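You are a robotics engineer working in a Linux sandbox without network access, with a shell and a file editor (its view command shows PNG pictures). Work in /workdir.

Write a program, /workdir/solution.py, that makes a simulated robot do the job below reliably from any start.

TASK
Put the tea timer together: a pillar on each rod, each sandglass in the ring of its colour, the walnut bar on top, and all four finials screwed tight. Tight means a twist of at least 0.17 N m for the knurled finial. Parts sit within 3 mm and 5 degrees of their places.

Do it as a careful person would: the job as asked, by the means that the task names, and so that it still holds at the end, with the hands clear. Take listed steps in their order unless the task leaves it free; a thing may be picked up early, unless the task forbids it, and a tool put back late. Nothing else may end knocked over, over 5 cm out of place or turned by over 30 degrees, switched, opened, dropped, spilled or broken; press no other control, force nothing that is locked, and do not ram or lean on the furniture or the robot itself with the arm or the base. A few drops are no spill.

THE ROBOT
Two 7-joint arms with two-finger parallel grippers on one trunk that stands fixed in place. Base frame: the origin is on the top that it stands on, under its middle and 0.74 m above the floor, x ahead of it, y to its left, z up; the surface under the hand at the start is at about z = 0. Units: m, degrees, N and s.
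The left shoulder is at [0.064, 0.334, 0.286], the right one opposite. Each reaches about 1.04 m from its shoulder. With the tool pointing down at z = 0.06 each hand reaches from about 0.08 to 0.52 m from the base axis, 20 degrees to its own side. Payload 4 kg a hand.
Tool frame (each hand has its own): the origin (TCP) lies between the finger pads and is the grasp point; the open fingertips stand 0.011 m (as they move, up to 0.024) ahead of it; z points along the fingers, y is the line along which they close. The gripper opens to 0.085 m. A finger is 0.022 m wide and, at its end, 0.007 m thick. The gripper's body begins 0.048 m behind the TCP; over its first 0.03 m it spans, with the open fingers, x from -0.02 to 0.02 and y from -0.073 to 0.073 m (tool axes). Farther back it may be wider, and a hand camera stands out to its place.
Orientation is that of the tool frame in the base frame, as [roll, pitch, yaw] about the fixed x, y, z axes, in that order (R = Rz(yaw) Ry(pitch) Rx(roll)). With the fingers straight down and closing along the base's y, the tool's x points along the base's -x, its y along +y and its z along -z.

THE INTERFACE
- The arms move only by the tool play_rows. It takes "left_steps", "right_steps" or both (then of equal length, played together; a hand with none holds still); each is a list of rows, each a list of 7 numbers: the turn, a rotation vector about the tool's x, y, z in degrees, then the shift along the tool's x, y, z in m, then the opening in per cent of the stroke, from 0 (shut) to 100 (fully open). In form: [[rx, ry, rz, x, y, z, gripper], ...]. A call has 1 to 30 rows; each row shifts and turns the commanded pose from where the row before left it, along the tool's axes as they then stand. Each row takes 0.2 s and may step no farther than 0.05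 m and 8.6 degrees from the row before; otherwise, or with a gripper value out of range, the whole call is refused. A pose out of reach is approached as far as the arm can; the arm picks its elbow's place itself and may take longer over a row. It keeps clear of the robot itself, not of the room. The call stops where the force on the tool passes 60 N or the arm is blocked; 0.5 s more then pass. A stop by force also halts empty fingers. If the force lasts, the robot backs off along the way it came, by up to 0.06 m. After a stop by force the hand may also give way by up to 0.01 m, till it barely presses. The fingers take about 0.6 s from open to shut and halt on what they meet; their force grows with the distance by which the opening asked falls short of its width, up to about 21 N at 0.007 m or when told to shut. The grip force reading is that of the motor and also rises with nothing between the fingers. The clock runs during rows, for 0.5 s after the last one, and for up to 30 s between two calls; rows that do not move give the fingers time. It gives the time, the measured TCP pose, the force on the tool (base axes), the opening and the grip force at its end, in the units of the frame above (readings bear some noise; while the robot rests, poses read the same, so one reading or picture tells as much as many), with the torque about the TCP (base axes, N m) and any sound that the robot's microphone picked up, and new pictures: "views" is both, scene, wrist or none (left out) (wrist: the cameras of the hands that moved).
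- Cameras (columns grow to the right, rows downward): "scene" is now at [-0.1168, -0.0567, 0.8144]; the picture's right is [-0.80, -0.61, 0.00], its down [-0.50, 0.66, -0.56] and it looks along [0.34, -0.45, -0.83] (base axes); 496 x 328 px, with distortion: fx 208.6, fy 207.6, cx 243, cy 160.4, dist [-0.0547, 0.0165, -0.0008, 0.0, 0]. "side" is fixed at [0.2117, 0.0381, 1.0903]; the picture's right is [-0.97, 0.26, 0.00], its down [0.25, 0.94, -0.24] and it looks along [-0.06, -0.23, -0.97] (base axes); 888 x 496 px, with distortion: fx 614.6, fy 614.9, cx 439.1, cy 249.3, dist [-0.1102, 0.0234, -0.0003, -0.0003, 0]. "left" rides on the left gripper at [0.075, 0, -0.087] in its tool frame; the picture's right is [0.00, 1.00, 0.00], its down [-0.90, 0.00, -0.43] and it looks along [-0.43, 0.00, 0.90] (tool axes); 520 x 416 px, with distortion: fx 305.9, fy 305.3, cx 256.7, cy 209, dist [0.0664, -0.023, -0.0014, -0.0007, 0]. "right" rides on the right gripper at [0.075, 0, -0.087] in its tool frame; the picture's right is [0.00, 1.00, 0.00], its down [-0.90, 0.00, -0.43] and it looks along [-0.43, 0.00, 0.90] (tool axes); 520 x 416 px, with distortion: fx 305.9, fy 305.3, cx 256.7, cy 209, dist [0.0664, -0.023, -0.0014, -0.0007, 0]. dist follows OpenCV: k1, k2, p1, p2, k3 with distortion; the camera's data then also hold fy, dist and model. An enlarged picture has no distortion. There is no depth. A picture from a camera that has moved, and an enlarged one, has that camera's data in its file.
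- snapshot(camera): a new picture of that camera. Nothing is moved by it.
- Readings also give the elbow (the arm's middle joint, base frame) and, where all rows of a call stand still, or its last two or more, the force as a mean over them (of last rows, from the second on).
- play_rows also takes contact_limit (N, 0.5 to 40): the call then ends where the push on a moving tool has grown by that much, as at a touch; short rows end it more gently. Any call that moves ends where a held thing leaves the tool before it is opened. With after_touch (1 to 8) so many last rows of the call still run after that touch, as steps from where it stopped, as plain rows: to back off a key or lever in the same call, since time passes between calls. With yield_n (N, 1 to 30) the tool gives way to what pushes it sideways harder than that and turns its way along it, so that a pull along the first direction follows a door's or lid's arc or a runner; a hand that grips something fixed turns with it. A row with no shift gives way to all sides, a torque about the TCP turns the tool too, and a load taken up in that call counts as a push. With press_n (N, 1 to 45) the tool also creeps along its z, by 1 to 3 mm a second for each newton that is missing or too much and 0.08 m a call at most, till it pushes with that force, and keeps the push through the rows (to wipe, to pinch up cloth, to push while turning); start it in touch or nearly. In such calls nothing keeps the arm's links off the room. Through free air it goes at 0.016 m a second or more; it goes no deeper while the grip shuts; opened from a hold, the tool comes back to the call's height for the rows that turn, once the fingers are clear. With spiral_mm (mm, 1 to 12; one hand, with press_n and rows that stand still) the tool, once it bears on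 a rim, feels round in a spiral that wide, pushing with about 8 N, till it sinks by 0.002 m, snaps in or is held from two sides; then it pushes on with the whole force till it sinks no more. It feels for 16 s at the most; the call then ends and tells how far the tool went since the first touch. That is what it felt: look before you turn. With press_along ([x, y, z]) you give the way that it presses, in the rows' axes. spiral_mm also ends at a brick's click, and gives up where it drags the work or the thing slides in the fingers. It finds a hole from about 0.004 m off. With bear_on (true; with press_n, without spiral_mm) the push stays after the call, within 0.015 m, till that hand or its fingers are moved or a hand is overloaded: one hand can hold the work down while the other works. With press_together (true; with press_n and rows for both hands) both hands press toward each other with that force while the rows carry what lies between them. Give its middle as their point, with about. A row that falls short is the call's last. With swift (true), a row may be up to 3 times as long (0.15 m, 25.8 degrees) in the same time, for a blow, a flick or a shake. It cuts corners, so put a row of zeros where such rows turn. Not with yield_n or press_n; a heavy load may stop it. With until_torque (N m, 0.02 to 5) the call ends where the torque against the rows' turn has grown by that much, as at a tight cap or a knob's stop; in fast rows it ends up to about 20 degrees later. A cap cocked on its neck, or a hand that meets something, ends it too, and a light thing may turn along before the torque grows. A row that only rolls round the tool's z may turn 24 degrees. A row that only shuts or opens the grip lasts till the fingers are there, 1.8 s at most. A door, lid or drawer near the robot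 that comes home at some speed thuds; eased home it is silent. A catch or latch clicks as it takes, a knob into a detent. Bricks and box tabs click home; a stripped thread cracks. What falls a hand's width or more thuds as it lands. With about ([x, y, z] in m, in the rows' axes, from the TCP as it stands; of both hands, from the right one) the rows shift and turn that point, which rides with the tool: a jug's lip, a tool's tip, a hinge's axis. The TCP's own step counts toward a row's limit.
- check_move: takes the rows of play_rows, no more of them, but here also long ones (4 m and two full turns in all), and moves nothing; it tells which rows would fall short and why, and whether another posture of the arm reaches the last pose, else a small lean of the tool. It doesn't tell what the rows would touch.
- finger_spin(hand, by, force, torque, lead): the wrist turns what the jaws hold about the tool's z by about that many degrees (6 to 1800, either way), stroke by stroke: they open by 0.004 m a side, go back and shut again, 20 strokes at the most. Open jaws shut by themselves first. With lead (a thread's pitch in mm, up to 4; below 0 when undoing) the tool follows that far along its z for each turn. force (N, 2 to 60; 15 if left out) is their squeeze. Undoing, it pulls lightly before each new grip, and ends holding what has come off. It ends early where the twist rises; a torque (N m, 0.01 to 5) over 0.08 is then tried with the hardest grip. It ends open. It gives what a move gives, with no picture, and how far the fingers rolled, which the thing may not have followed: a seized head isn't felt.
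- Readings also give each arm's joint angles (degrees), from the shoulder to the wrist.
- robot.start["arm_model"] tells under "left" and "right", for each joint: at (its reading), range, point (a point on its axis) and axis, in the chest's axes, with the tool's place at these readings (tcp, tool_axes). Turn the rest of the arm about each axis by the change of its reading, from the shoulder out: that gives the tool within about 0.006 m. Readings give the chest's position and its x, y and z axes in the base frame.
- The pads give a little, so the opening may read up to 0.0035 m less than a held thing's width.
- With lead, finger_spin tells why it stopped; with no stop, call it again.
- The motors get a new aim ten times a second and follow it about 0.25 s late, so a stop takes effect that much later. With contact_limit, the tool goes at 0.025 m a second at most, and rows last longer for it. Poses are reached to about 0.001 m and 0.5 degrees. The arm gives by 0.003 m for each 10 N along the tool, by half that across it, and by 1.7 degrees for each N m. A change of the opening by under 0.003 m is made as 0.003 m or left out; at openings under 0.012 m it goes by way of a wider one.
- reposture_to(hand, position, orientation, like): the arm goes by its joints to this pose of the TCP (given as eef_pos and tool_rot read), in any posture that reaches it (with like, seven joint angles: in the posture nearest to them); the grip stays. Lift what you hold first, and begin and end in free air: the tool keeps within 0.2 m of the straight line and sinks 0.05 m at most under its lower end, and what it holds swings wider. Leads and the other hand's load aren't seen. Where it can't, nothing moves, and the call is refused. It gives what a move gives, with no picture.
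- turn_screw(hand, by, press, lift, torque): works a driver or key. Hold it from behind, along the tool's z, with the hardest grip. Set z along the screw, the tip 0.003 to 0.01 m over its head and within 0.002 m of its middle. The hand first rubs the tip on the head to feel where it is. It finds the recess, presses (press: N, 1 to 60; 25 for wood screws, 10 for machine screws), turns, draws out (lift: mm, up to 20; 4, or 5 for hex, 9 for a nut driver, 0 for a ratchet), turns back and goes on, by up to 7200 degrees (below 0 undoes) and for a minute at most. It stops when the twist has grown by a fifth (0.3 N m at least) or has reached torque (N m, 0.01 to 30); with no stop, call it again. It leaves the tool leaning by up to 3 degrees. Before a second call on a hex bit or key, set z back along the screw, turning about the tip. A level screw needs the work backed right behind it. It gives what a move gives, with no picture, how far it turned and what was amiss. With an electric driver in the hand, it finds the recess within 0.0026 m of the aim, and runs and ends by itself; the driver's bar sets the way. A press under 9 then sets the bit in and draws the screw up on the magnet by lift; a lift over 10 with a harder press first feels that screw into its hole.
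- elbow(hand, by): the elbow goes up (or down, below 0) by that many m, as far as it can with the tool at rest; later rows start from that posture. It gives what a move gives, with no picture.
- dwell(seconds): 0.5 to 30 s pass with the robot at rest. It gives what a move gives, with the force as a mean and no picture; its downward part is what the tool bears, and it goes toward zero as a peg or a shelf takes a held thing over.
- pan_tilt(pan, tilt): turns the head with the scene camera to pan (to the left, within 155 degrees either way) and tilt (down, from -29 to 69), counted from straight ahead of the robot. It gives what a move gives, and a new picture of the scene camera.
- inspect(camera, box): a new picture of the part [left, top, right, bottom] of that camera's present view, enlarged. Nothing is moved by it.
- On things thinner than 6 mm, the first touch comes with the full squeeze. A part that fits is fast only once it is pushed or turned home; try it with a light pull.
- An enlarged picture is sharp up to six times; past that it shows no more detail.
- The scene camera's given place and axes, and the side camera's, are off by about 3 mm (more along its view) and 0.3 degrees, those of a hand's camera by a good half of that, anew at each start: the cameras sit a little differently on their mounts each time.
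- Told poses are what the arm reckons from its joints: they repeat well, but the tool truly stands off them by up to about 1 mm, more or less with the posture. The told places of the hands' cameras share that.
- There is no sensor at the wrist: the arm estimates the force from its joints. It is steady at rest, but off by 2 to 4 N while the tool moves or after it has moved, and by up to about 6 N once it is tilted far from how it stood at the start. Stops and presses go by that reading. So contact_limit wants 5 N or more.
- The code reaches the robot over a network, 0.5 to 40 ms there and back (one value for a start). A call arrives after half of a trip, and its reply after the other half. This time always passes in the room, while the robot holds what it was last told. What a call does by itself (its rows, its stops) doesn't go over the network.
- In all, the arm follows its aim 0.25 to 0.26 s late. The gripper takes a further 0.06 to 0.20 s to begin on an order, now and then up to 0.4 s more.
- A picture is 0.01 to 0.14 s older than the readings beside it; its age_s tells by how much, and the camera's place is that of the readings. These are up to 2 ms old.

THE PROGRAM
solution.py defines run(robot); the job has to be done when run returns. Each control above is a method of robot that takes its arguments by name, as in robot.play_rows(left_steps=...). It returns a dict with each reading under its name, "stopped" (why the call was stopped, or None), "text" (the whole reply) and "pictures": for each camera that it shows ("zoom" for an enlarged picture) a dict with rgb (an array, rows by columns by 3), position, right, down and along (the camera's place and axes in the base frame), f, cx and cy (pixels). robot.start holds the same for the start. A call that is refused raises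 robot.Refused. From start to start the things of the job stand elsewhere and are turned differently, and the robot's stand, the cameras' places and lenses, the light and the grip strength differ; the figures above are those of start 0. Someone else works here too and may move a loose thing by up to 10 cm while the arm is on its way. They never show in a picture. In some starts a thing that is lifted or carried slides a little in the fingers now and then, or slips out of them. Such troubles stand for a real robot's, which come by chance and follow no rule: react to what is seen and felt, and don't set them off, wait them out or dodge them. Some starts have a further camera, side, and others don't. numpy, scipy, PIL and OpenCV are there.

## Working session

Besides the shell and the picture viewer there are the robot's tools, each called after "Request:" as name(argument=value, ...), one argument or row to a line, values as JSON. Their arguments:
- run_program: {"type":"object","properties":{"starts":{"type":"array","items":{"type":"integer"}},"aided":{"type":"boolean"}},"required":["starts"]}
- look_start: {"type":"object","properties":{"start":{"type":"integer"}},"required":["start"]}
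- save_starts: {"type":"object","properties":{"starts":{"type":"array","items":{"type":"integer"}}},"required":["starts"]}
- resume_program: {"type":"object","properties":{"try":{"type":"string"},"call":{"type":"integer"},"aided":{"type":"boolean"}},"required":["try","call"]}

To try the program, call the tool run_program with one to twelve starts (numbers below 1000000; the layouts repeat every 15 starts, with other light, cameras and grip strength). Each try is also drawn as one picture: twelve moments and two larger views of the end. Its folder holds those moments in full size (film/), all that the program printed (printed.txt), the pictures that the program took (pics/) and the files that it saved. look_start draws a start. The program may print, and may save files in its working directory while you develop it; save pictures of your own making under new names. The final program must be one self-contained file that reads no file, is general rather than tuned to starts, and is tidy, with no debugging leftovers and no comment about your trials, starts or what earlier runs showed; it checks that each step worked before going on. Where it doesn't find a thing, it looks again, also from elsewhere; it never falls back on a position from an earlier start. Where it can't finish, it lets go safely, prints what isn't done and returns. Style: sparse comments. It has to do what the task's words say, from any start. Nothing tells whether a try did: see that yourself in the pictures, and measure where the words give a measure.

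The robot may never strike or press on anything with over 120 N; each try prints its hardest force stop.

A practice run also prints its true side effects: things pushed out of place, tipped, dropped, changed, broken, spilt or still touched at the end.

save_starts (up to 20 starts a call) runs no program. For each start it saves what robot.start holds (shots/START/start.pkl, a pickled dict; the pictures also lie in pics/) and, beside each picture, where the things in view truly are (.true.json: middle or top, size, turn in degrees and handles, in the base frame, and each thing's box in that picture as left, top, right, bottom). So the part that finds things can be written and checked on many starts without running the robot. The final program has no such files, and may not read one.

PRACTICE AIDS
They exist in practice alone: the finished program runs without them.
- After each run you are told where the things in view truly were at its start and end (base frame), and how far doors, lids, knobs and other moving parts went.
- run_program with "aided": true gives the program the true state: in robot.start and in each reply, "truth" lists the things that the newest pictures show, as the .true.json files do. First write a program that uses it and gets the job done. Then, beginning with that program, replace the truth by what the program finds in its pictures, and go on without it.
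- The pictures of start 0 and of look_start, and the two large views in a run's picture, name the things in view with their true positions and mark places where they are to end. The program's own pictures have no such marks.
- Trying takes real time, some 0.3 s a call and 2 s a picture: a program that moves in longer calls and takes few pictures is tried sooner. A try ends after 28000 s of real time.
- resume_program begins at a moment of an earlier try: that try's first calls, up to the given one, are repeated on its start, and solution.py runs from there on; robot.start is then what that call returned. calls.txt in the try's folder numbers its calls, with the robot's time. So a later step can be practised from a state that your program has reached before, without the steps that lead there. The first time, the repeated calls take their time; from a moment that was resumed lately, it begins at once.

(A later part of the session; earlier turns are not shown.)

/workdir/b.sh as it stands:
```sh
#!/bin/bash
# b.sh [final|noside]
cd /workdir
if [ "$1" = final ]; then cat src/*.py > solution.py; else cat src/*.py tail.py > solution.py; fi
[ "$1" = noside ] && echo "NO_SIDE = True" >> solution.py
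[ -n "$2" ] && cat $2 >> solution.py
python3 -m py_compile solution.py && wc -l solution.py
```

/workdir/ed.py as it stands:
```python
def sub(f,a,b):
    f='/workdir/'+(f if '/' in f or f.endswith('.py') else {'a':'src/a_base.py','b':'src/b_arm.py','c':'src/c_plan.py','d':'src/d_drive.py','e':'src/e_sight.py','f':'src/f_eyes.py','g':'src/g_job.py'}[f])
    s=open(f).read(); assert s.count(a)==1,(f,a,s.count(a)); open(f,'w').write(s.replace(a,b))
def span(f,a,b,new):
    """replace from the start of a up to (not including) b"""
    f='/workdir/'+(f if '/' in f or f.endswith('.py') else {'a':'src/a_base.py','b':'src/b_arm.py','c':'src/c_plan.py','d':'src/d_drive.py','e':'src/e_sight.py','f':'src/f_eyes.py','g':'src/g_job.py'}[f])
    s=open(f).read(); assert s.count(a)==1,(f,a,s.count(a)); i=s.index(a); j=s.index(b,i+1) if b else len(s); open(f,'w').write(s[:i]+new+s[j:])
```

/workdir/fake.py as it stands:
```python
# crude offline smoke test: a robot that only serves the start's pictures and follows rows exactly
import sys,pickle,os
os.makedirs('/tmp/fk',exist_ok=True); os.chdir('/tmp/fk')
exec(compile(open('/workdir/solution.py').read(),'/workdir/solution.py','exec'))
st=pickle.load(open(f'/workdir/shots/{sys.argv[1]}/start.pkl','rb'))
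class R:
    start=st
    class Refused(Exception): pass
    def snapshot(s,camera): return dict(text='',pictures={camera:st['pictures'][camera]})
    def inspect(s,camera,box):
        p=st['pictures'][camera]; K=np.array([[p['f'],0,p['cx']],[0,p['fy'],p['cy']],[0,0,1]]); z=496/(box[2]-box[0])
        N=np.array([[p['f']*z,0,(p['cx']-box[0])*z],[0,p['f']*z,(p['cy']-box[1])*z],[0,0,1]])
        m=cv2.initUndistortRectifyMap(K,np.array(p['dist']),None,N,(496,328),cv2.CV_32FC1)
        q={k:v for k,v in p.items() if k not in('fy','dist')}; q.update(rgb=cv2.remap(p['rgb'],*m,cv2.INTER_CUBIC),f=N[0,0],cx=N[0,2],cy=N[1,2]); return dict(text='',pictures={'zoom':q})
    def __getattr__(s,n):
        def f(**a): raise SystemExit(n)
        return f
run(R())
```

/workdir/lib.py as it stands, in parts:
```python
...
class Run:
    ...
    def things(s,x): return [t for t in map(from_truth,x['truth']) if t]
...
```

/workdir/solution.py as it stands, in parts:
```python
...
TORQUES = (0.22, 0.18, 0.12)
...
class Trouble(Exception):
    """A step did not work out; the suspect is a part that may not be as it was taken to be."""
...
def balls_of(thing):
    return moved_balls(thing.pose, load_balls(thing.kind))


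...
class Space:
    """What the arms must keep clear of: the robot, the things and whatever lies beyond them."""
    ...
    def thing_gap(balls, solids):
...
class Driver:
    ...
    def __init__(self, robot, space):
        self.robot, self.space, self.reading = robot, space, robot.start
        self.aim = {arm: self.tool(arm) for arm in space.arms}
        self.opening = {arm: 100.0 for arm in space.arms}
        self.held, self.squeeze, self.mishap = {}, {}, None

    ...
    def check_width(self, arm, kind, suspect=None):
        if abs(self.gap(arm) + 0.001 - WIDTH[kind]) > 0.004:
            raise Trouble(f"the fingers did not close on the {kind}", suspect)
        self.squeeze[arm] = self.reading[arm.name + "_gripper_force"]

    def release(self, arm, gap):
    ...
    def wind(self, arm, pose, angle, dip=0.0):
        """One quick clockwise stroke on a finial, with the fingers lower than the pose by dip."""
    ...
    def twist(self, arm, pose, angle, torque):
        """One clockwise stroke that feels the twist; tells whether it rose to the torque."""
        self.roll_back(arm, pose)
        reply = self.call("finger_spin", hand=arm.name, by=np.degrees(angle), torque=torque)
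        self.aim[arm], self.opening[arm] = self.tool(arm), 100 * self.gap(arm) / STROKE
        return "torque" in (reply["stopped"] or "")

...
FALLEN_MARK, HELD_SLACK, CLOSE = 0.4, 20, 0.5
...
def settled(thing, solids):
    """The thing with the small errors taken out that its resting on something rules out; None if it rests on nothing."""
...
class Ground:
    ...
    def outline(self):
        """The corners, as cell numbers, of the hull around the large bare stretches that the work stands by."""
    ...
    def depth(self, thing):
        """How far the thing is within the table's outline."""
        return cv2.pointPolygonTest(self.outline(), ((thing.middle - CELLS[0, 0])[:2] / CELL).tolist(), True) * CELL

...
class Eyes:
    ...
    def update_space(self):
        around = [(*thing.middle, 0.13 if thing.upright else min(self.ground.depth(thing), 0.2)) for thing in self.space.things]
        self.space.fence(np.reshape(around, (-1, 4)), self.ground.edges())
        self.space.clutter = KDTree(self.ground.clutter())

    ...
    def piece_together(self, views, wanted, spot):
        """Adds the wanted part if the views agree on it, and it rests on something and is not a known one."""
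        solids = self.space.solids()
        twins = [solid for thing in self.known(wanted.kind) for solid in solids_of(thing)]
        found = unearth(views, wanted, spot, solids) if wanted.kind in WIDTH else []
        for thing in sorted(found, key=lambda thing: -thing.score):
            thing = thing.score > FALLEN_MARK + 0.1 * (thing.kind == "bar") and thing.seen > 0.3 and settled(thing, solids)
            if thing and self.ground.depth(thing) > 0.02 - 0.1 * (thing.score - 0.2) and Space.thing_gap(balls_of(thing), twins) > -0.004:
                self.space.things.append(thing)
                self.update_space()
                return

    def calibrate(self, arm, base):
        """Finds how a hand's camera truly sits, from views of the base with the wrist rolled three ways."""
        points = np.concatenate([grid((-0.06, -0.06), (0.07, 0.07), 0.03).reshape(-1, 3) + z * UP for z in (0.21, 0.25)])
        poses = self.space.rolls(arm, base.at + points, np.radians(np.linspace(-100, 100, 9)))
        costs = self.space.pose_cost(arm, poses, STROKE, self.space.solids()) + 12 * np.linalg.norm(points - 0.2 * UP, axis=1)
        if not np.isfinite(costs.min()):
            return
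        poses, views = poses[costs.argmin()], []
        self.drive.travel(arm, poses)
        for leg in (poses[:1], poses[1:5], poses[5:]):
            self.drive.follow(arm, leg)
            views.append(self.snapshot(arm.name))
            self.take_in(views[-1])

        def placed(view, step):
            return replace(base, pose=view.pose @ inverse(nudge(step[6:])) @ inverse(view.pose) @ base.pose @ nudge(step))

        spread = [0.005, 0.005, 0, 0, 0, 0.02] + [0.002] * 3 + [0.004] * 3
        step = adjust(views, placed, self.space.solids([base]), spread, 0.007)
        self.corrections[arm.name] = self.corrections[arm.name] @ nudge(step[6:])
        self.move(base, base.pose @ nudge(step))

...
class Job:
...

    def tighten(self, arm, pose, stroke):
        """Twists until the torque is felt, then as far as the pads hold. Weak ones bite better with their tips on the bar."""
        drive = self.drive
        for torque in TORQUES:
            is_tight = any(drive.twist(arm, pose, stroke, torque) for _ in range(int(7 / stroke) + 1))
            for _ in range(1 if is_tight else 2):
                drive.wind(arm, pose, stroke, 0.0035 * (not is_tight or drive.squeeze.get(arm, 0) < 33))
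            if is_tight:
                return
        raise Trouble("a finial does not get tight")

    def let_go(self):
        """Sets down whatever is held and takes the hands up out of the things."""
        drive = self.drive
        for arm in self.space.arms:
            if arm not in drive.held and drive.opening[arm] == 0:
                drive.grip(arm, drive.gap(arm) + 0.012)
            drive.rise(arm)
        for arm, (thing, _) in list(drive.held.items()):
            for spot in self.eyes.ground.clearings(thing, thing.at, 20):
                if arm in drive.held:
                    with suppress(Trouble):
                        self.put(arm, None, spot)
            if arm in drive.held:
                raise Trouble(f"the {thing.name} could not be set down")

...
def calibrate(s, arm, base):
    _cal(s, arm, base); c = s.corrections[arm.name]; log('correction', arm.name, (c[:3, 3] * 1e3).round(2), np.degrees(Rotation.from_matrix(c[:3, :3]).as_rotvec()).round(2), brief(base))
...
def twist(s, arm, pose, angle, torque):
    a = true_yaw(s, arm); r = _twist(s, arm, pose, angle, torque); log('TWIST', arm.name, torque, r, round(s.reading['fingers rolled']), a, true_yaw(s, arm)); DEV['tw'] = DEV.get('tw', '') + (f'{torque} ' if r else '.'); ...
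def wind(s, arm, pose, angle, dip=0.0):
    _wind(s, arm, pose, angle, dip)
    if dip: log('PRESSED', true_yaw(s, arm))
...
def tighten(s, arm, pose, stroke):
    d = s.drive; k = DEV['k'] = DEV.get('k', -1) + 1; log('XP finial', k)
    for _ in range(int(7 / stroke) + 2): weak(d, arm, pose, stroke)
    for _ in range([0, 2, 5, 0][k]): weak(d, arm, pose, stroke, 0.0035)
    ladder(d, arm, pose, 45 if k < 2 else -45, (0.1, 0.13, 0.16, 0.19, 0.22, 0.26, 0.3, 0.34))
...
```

Request:
run_program(
  starts=[30,68,35],
  aided=true,
)

```text
start 30: the program ran to its end; ended at 1694 s after 1013 calls; force stops 0; side effects: none; picture: runs/029_start30/film.png
truly, at the start (base frame, m): brass pillar middle [0.069, -0.222, 0.055], turned -41.0 degrees; brass pillar middle [0.108, -0.178, 0.055], turned -41.0 degrees; brass pillar middle [0.146, -0.135, 0.055], turned -41.0 degrees; brass pillar middle [0.184, -0.091, 0.055], turned -41.0 degrees; green sandglass middle [0.135, -0.03, 0.048], turned -67.0 degrees; yellow sandglass middle [-0.08, -0.229, 0.048], turned -60.0 degrees; red sandglass middle [0.03, -0.125, 0.048], turned -44.0 degrees; walnut top bar middle [0.482, -0.443, 0.021], turned -53.0 degrees; knurled finial middle [0.33, -0.534, 0.013], turned -64.0 degrees; knurled finial middle [0.437, -0.581, 0.013], turned -29.0 degrees; knurled finial middle [0.266, -0.465, 0.013], turned -46.0 degrees; knurled finial middle [0.306, -0.594, 0.013], turned -58.0 degrees; bar rest middle [0.482, -0.443, 0.007], turned -53.0 degrees; marble timer base middle [0.251, -0.308, 0.067], turned -45.0 degrees; pillar holder middle [0.127, -0.157, 0.016], turned -41.0 degrees
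truly, at the end (base frame, m): brass pillar middle [0.272, -0.33, 0.067], turned 175.0 degrees; brass pillar middle [0.189, -0.243, 0.067], turned -72.0 degrees; brass pillar middle [0.313, -0.373, 0.067], turned -117.0 degrees; brass pillar middle [0.231, -0.286, 0.067], turned -42.0 degrees; green sandglass middle [0.209, -0.265, 0.065], turned -38.0 degrees; yellow sandglass middle [0.252, -0.308, 0.065], turned 29.0 degrees; red sandglass middle [0.292, -0.351, 0.065], turned -150.0 degrees; walnut top bar middle [0.251, -0.308, 0.116], turned -46.0 degrees; knurled finial middle [0.272, -0.33, 0.135], turned -101.0 degrees; knurled finial middle [0.313, -0.373, 0.135], turned -2.0 degrees; knurled finial middle [0.189, -0.243, 0.136], turned -29.0 degrees; knurled finial middle [0.23, -0.286, 0.135], turned -30.0 degrees; marble timer base middle [0.251, -0.308, 0.067], turned -46.0 degrees; pillar holder middle [0.127, -0.157, 0.016], turned -41.0 degrees; bar rest middle [0.482, -0.443, 0.007], turned -53.0 degrees; copper pipe middle [-0.152, 0.025, 0.108], turned -45.0 degrees
The tea timer is put together.
calls 1013 cpu 100 
195:gauge red sandglass True [-2.6 -0.8  1. ] [ 0. -2. -0.]; 222:gauge yellow sandglass True [-1.3 -0.1 -2.9] [ 0. -2.  0.]; 435:moved finial [ 0.329 -0.535  0.   ] [-0.076 -0.013 -0.   ]

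start 68: the program ran to its end; ended at 1659 s after 1005 calls; force stops 0; side effects: none; picture: runs/029_start68/film.png
truly, at the start (base frame, m): brass pillar middle [0.078, 0.195, 0.055], turned -91.0 degrees; brass pillar middle [0.136, 0.193, 0.055], turned -91.0 degrees; brass pillar middle [0.194, 0.192, 0.055], turned -91.0 degrees; brass pillar middle [0.252, 0.19, 0.055], turned -91.0 degrees; green sandglass middle [0.335, 0.291, 0.048], turned -72.0 degrees; yellow sandglass middle [-0.009, 0.286, 0.048], turned -104.0 degrees; red sandglass middle [0.175, 0.334, 0.048], turned -107.0 degrees; walnut top bar middle [0.236, -0.26, 0.021], turned -88.0 degrees; knurled finial middle [-0.027, -0.114, 0.013], turned -96.0 degrees; knurled finial middle [0.007, -0.196, 0.013], turned -117.0 degrees; knurled finial middle [0.084, -0.163, 0.013], turned -54.0 degrees; knurled finial middle [0.132, -0.167, 0.013], turned -81.0 degrees; copper pipe middle [0.11, 0.525, 0.108], turned -90.0 degrees; teak slat middle [0.335, 0.655, 0.021], turned -90.0 degrees; marble timer base middle [0.16, 0.005, 0.067], turned -90.0 degrees; teak slat middle [0.26, 0.655, 0.021], turned -90.0 degrees
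truly, at the end (base frame, m): brass pillar middle [0.162, -0.082, 0.067], turned 29.0 degrees; brass pillar middle [0.16, 0.098, 0.066], turned 6.0 degrees; brass pillar middle [0.161, 0.039, 0.067], turned -61.0 degrees; brass pillar middle [0.161, -0.021, 0.067], turned -84.0 degrees; green sandglass middle [0.161, 0.068, 0.065], turned -147.0 degrees; yellow sandglass middle [0.162, 0.008, 0.065], turned -29.0 degrees; red sandglass middle [0.161, -0.052, 0.065], turned 5.0 degrees; walnut top bar middle [0.162, 0.008, 0.116], turned -90.0 degrees; knurled finial middle [0.161, 0.038, 0.135], turned -156.0 degrees; knurled finial middle [0.162, -0.082, 0.136], turned -67.0 degrees; knurled finial middle [0.162, -0.022, 0.135], turned -114.0 degrees; knurled finial middle [0.161, 0.098, 0.135], turned -99.0 degrees; marble timer base middle [0.162, 0.008, 0.067], turned -90.0 degrees; bar rest middle [0.236, -0.26, 0.007], turned -88.0 degrees; pillar holder middle [0.165, 0.193, 0.016], turned -91.0 degrees
The tea timer is put together.
calls 1005 cpu 114 
442:jam finial 3.5; 450:jam finial 3.3; 451:spiral; 847:jam finial 4.4; 855:jam finial 4.5; 856:spiral

start 35: the program ran to its end; ended at 1737 s after 1012 calls; force stops 0; side effects: none; picture: runs/029_start35/film.png
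truly, at the start (base frame, m): brass pillar middle [0.136, -0.146, 0.055], turned -48.0 degrees; brass pillar middle [0.179, -0.108, 0.055], turned -48.0 degrees; brass pillar middle [0.222, -0.069, 0.055], turned -48.0 degrees; brass pillar middle [0.265, -0.03, 0.055], turned -48.0 degrees; green sandglass middle [0.043, -0.142, 0.048], turned -55.0 degrees; yellow sandglass middle [0.084, -0.219, 0.048], turned -61.0 degrees; red sandglass middle [0.093, -0.071, 0.048], turned -17.0 degrees; walnut top bar middle [0.524, -0.337, 0.021], turned -62.0 degrees; knurled finial middle [0.325, -0.543, 0.013], turned -53.0 degrees; knurled finial middle [0.396, -0.577, 0.013], turned -16.0 degrees; knurled finial middle [0.347, -0.467, 0.013], turned -9.0 degrees; knurled finial middle [0.441, -0.456, 0.013], turned -29.0 degrees; pillar holder middle [0.2, -0.088, 0.016], turned -48.0 degrees; bar rest middle [0.524, -0.337, 0.007], turned -62.0 degrees; marble timer base middle [0.251, -0.308, 0.067], turned -45.0 degrees
truly, at the end (base frame, m): brass pillar middle [0.233, -0.283, 0.067], turned -43.0 degrees; brass pillar middle [0.275, -0.327, 0.067], turned -110.0 degrees; brass pillar middle [0.193, -0.239, 0.067], turned 24.0 degrees; brass pillar middle [0.315, -0.372, 0.066], turned -111.0 degrees; green sandglass middle [0.213, -0.262, 0.065], turned 33.0 degrees; yellow sandglass middle [0.254, -0.305, 0.065], turned 12.0 degrees; red sandglass middle [0.295, -0.349, 0.065], turned -147.0 degrees; walnut top bar middle [0.255, -0.305, 0.116], turned -47.0 degrees; knurled finial middle [0.274, -0.327, 0.135], turned -48.0 degrees; knurled finial middle [0.315, -0.372, 0.135], turned 17.0 degrees; knurled finial middle [0.234, -0.283, 0.135], turned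 7.0 degrees; knurled finial middle [0.193, -0.239, 0.136], turned -29.0 degrees; marble timer base middle [0.254, -0.305, 0.067], turned -47.0 degrees; pillar holder middle [0.2, -0.088, 0.016], turned -48.0 degrees; bar rest middle [0.524, -0.337, 0.007], turned -62.0 degrees
The tea timer is put together.
calls 1012 cpu 124 
192:gauge red sandglass True [-2.3  0.9  0.9] [-1. -2.  0.]; 287:jam finial 3.4; 293:jam finial 2.3; 294:spiral; 458:jam finial 3.0
```

```bash
cd /workdir; for r in 029_start30 029_start68 029_start35; do echo $r; grep -E "^ *XP" runs/$r/log.txt | sed -E 's/ +/ /g; s/XP //; s/\.0\b//g' | tr '\n' '|' | sed 's/finial/\nfinial/g' | cut -c1-700; echo; done
```

```text
029_start30
 
finial 0| weak gf20.9 F-1.2 T0.06 7| weak gf20 F0.4 T0.03 7| weak gf18.1 F-1.4 T-0.01 6| weak gf19.5 F2.4 T0.08 6| up 0.1 Y 0 4| up 0.13 Y 0 3| up 0.16 Y 0 3| up 0.19 Y 0 4| up 0.22 Y 1 3| up 0.26 Y 1 1| up 0.3 Y 1 -1| up 0.34 n 45 -1| 
finial 1| weak gf20.3 F-1.8 T-0.03 -76| weak gf20.1 F-2.8 T-0.05 -77| weak gf20.6 F-0.8 T0.08 -77| weak gf20.6 F-0.9 T0.09 -77| pressed gf20.2 F2.4 T0.13 -95| pressed gf20.8 F2.6 T0.12 -100| up 0.1 Y 36 -100| up 0.13 Y 1 -100| up 0.16 Y 0 -100| up 0.19 Y 24 -100| up 0.22 n 45 -101| up 0.26 n 45 -101| up 0.3 n 45 -101| up 0.34 Y 24 -101| 
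finial 2| weak gf21 F-1.2 T-0.22 -3| weak gf16.4 F-2.1 T-0.05 -3| weak gf16.4 F-1.3 T-0.05 -3| weak gf20.3 F0 T-0.13 -4| pressed gf16.2 F-0.1 T0.01 -19| pressed gf16.2 F-0.8 T-0.05 -23| pressed gf20.6 F-0.2 T-0.03 -26| pressed gf20 F0.2 T-0.17 -28| pressed gf20.9 F0.8 T-0.03 -30| undo 0.1 Y -1 -30| undo 0.13 Y 0 -30| undo 0.16 Y 0 -30| undo 0.19 Y -2 -30| undo 0.22 Y -1 -30| undo 0.26 Y -1 -30| undo 0.3 Y -1 -30| undo 0.34 Y -1 -30| 
finial 3| weak gf20.1 F-1.4 T-0.04 78| weak gf20.6 F1.2 T-0.1 12| weak gf20.6 F-0.3 T-0.09 12| weak gf20.3 F-1 T-0.15 12| undo 0.1 Y -1 14| undo 0.13 n -45 60| undo 0.16 n -45 105| undo 0.19 n -45 150| undo 0.22 n -45 -165| undo 0.26 n -45 -119| undo 0.3 n -45 -74| undo 0.34 n -45 -29|

029_start68
 
finial 0| weak gf19.6 F0 T0.01 -107| weak gf19.3 F-0.3 T0.1 -107| weak gf18.8 F2.3 T-0.04 -108| weak gf19.4 F0.3 T-0.04 -108| up 0.1 Y 1 -109| up 0.13 Y 1 -109| up 0.16 Y 0 -108| up 0.19 n 45 -113| up 0.22 n 45 -113| up 0.26 n 45 -113| up 0.3 n 45 -114| up 0.34 n 45 -114| 
finial 1| weak gf18.4 F-0.4 T0.04 -83| weak gf19.5 F-0.3 T0.07 -84| weak gf19.2 F1 T-0.03 -84| weak gf19.5 F-0.6 T-0.09 -85| pressed gf19.4 F4.3 T0.07 -94| pressed gf18.2 F3.5 T0.03 -99| up 0.1 Y 1 -99| up 0.13 Y 0 -99| up 0.16 Y 0 -99| up 0.19 Y 15 -99| up 0.22 Y 0 -99| up 0.26 Y 1 -99| up 0.3 n 45 -99| up 0.34 n 45 -99| 
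finial 2| weak gf18.9 F0.7 T0 -137| weak gf18.4 F1.8 T-0.05 -138| weak gf18.9 F1.2 T-0.02 -138| weak gf18.9 F0.1 T0.05 -138| pressed gf18.3 F4.6 T0.01 -149| pressed gf18 F2.8 T0.08 -151| pressed gf19.3 F2.5 T0.14 -154| pressed gf18 F3.2 T0.05 -156| pressed gf17.5 F2.1 T0.05 -158| undo 0.1 n -45 -157| undo 0.13 Y 0 -157| undo 0.16 n -45 -157| undo 0.19 Y 0 -157| undo 0.22 n -45 -157| undo 0.26 Y -1 -157| undo 0.3 n -45 -156| undo 0.34 n -45 -156| 
finial 3| weak gf18.5 F-1.9 T-0.14 -67| weak gf19.3 F-1.2 T-0.13 -68| weak gf18.4 F-0.6 T-0.01 -68| weak gf18.3 F0.9 T-0.09 -68| undo 0.1 n -45 -22| undo 0.13 n -45 23| undo 0.16 n -45 68| undo 0.19 n -45 113| undo 0.22 n -45 158| undo 0.26 n -45 -157| undo 0.3 n -45 -112| undo 0.34 n -45 -67|

029_start35
 
finial 0| weak gf19.8 F-0.3 T0.12 25| weak gf20 F2.2 T0.16 25| weak gf20.7 F1.3 T0.09 25| weak gf20.5 F2.8 T0.12 25| up 0.1 Y 0 22| up 0.13 Y 0 20| up 0.16 Y 0 19| up 0.19 Y 0 19| up 0.22 n 45 19| up 0.26 n 45 18| up 0.3 Y 1 18| up 0.34 n 45 18| 
finial 1| weak gf20.2 F-0.4 T0.11 33| weak gf20.5 F-0.4 T-0.02 32| weak gf20.2 F1 T0.14 32| weak gf19.7 F-0.1 T0.02 32| pressed gf20.4 F1.9 T0.15 12| pressed gf20.9 F1.3 T0.26 7| up 0.1 Y 0 7| up 0.13 Y 1 7| up 0.16 Y 1 7| up 0.19 Y 2 7| up 0.22 Y 1 7| up 0.26 Y 1 7| up 0.3 n 45 7| up 0.34 Y 15 7| 
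finial 2| weak gf20.8 F1.5 T0 -21| weak gf20.5 F1.4 T0.06 -22| weak gf20.8 F1.7 T0 -22| weak gf20.4 F1.8 T-0.05 -22| pressed gf20.1 F5.5 T0.24 -37| pressed gf20.4 F5.6 T0.19 -41| pressed gf20.1 F6.6 T0.14 -45| pressed gf20.2 F4.9 T0.26 -47| pressed gf16.2 F4.3 T0.1 -49| undo 0.1 Y 0 -49| undo 0.13 n -45 -49| undo 0.16 n -45 -48| undo 0.19 Y -1 -48| undo 0.22 Y -1 -48| undo 0.26 Y -2 -48| undo 0.3 Y -1 -48| undo 0.34 Y -1 -48| 
finial 3| weak gf19.9 F-0.7 T0.05 78| weak gf20.9 F-1.7 T0.09 15| weak gf19.7 F-0.9 T0.02 15| weak gf19.9 F-0.1 T-0.1 15| undo 0.1 Y 0 16| undo 0.13 n -45 61| undo 0.16 n -45 106| undo 0.19 n -45 151| undo 0.22 n -45 -164| undo 0.26 n -45 -119| undo 0.3 n -45 -74| undo 0.34 n -45 -29|
```

```bash
cd /workdir && python3 - <<'E'
from ed import *
span('g','    def tighten(self','    def let_go(self','''    def tighten(self, arm, pose, stroke):
        """Twists until the torque is felt, then on with the fingertips holding the bar down, which eases the finial tighter."""
        for torque in TORQUES:
            is_tight = any(self.drive.twist(arm, pose, stroke, torque) for _ in range(int(7 / stroke) + 1))
            for _ in range(1 if is_tight else 2):
                self.drive.wind(arm, pose, stroke, dip=0.0035)
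            if is_tight:
                return
        raise Trouble("a finial does not get tight")

''')
sub('d','self.held, self.squeeze, self.mishap = {}, {}, None','self.held, self.mishap = {}, None')
sub('d','''        self.squeeze[arm] = self.reading[arm.name + "_gripper_force"]
''','')
span('f','''        for thing in sorted(found, key=lambda thing: -thing.score):
            thing = thing.score''','    def calibrate(self','''        mark = FALLEN_MARK + 0.1 * (wanted.kind == "bar")
        found = [settled(thing, solids) for thing in found if thing.score > mark and thing.seen > 0.3]
        for thing in sorted(filter(None, found), key=lambda thing: -thing.score):
            overhang = 0.1 * (thing.score - FALLEN_MARK)  # A sure find may lie past the table's known outline.
            if self.ground.depth(thing) > -overhang and Space.thing_gap(balls_of(thing), twins) > -0.004:
                self.space.things.append(thing)
                self.update_space()
                return

''')
E
grep -n squeeze src/*.py; ./b.sh final && python3 fake.py 2; awk 'length>125' solution.py | wc -l; python3 -m pyflakes solution.py 2>&1 | head
```

```text
2138 solution.py
11
python3.13: No module named pyflakesreposture_to
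```

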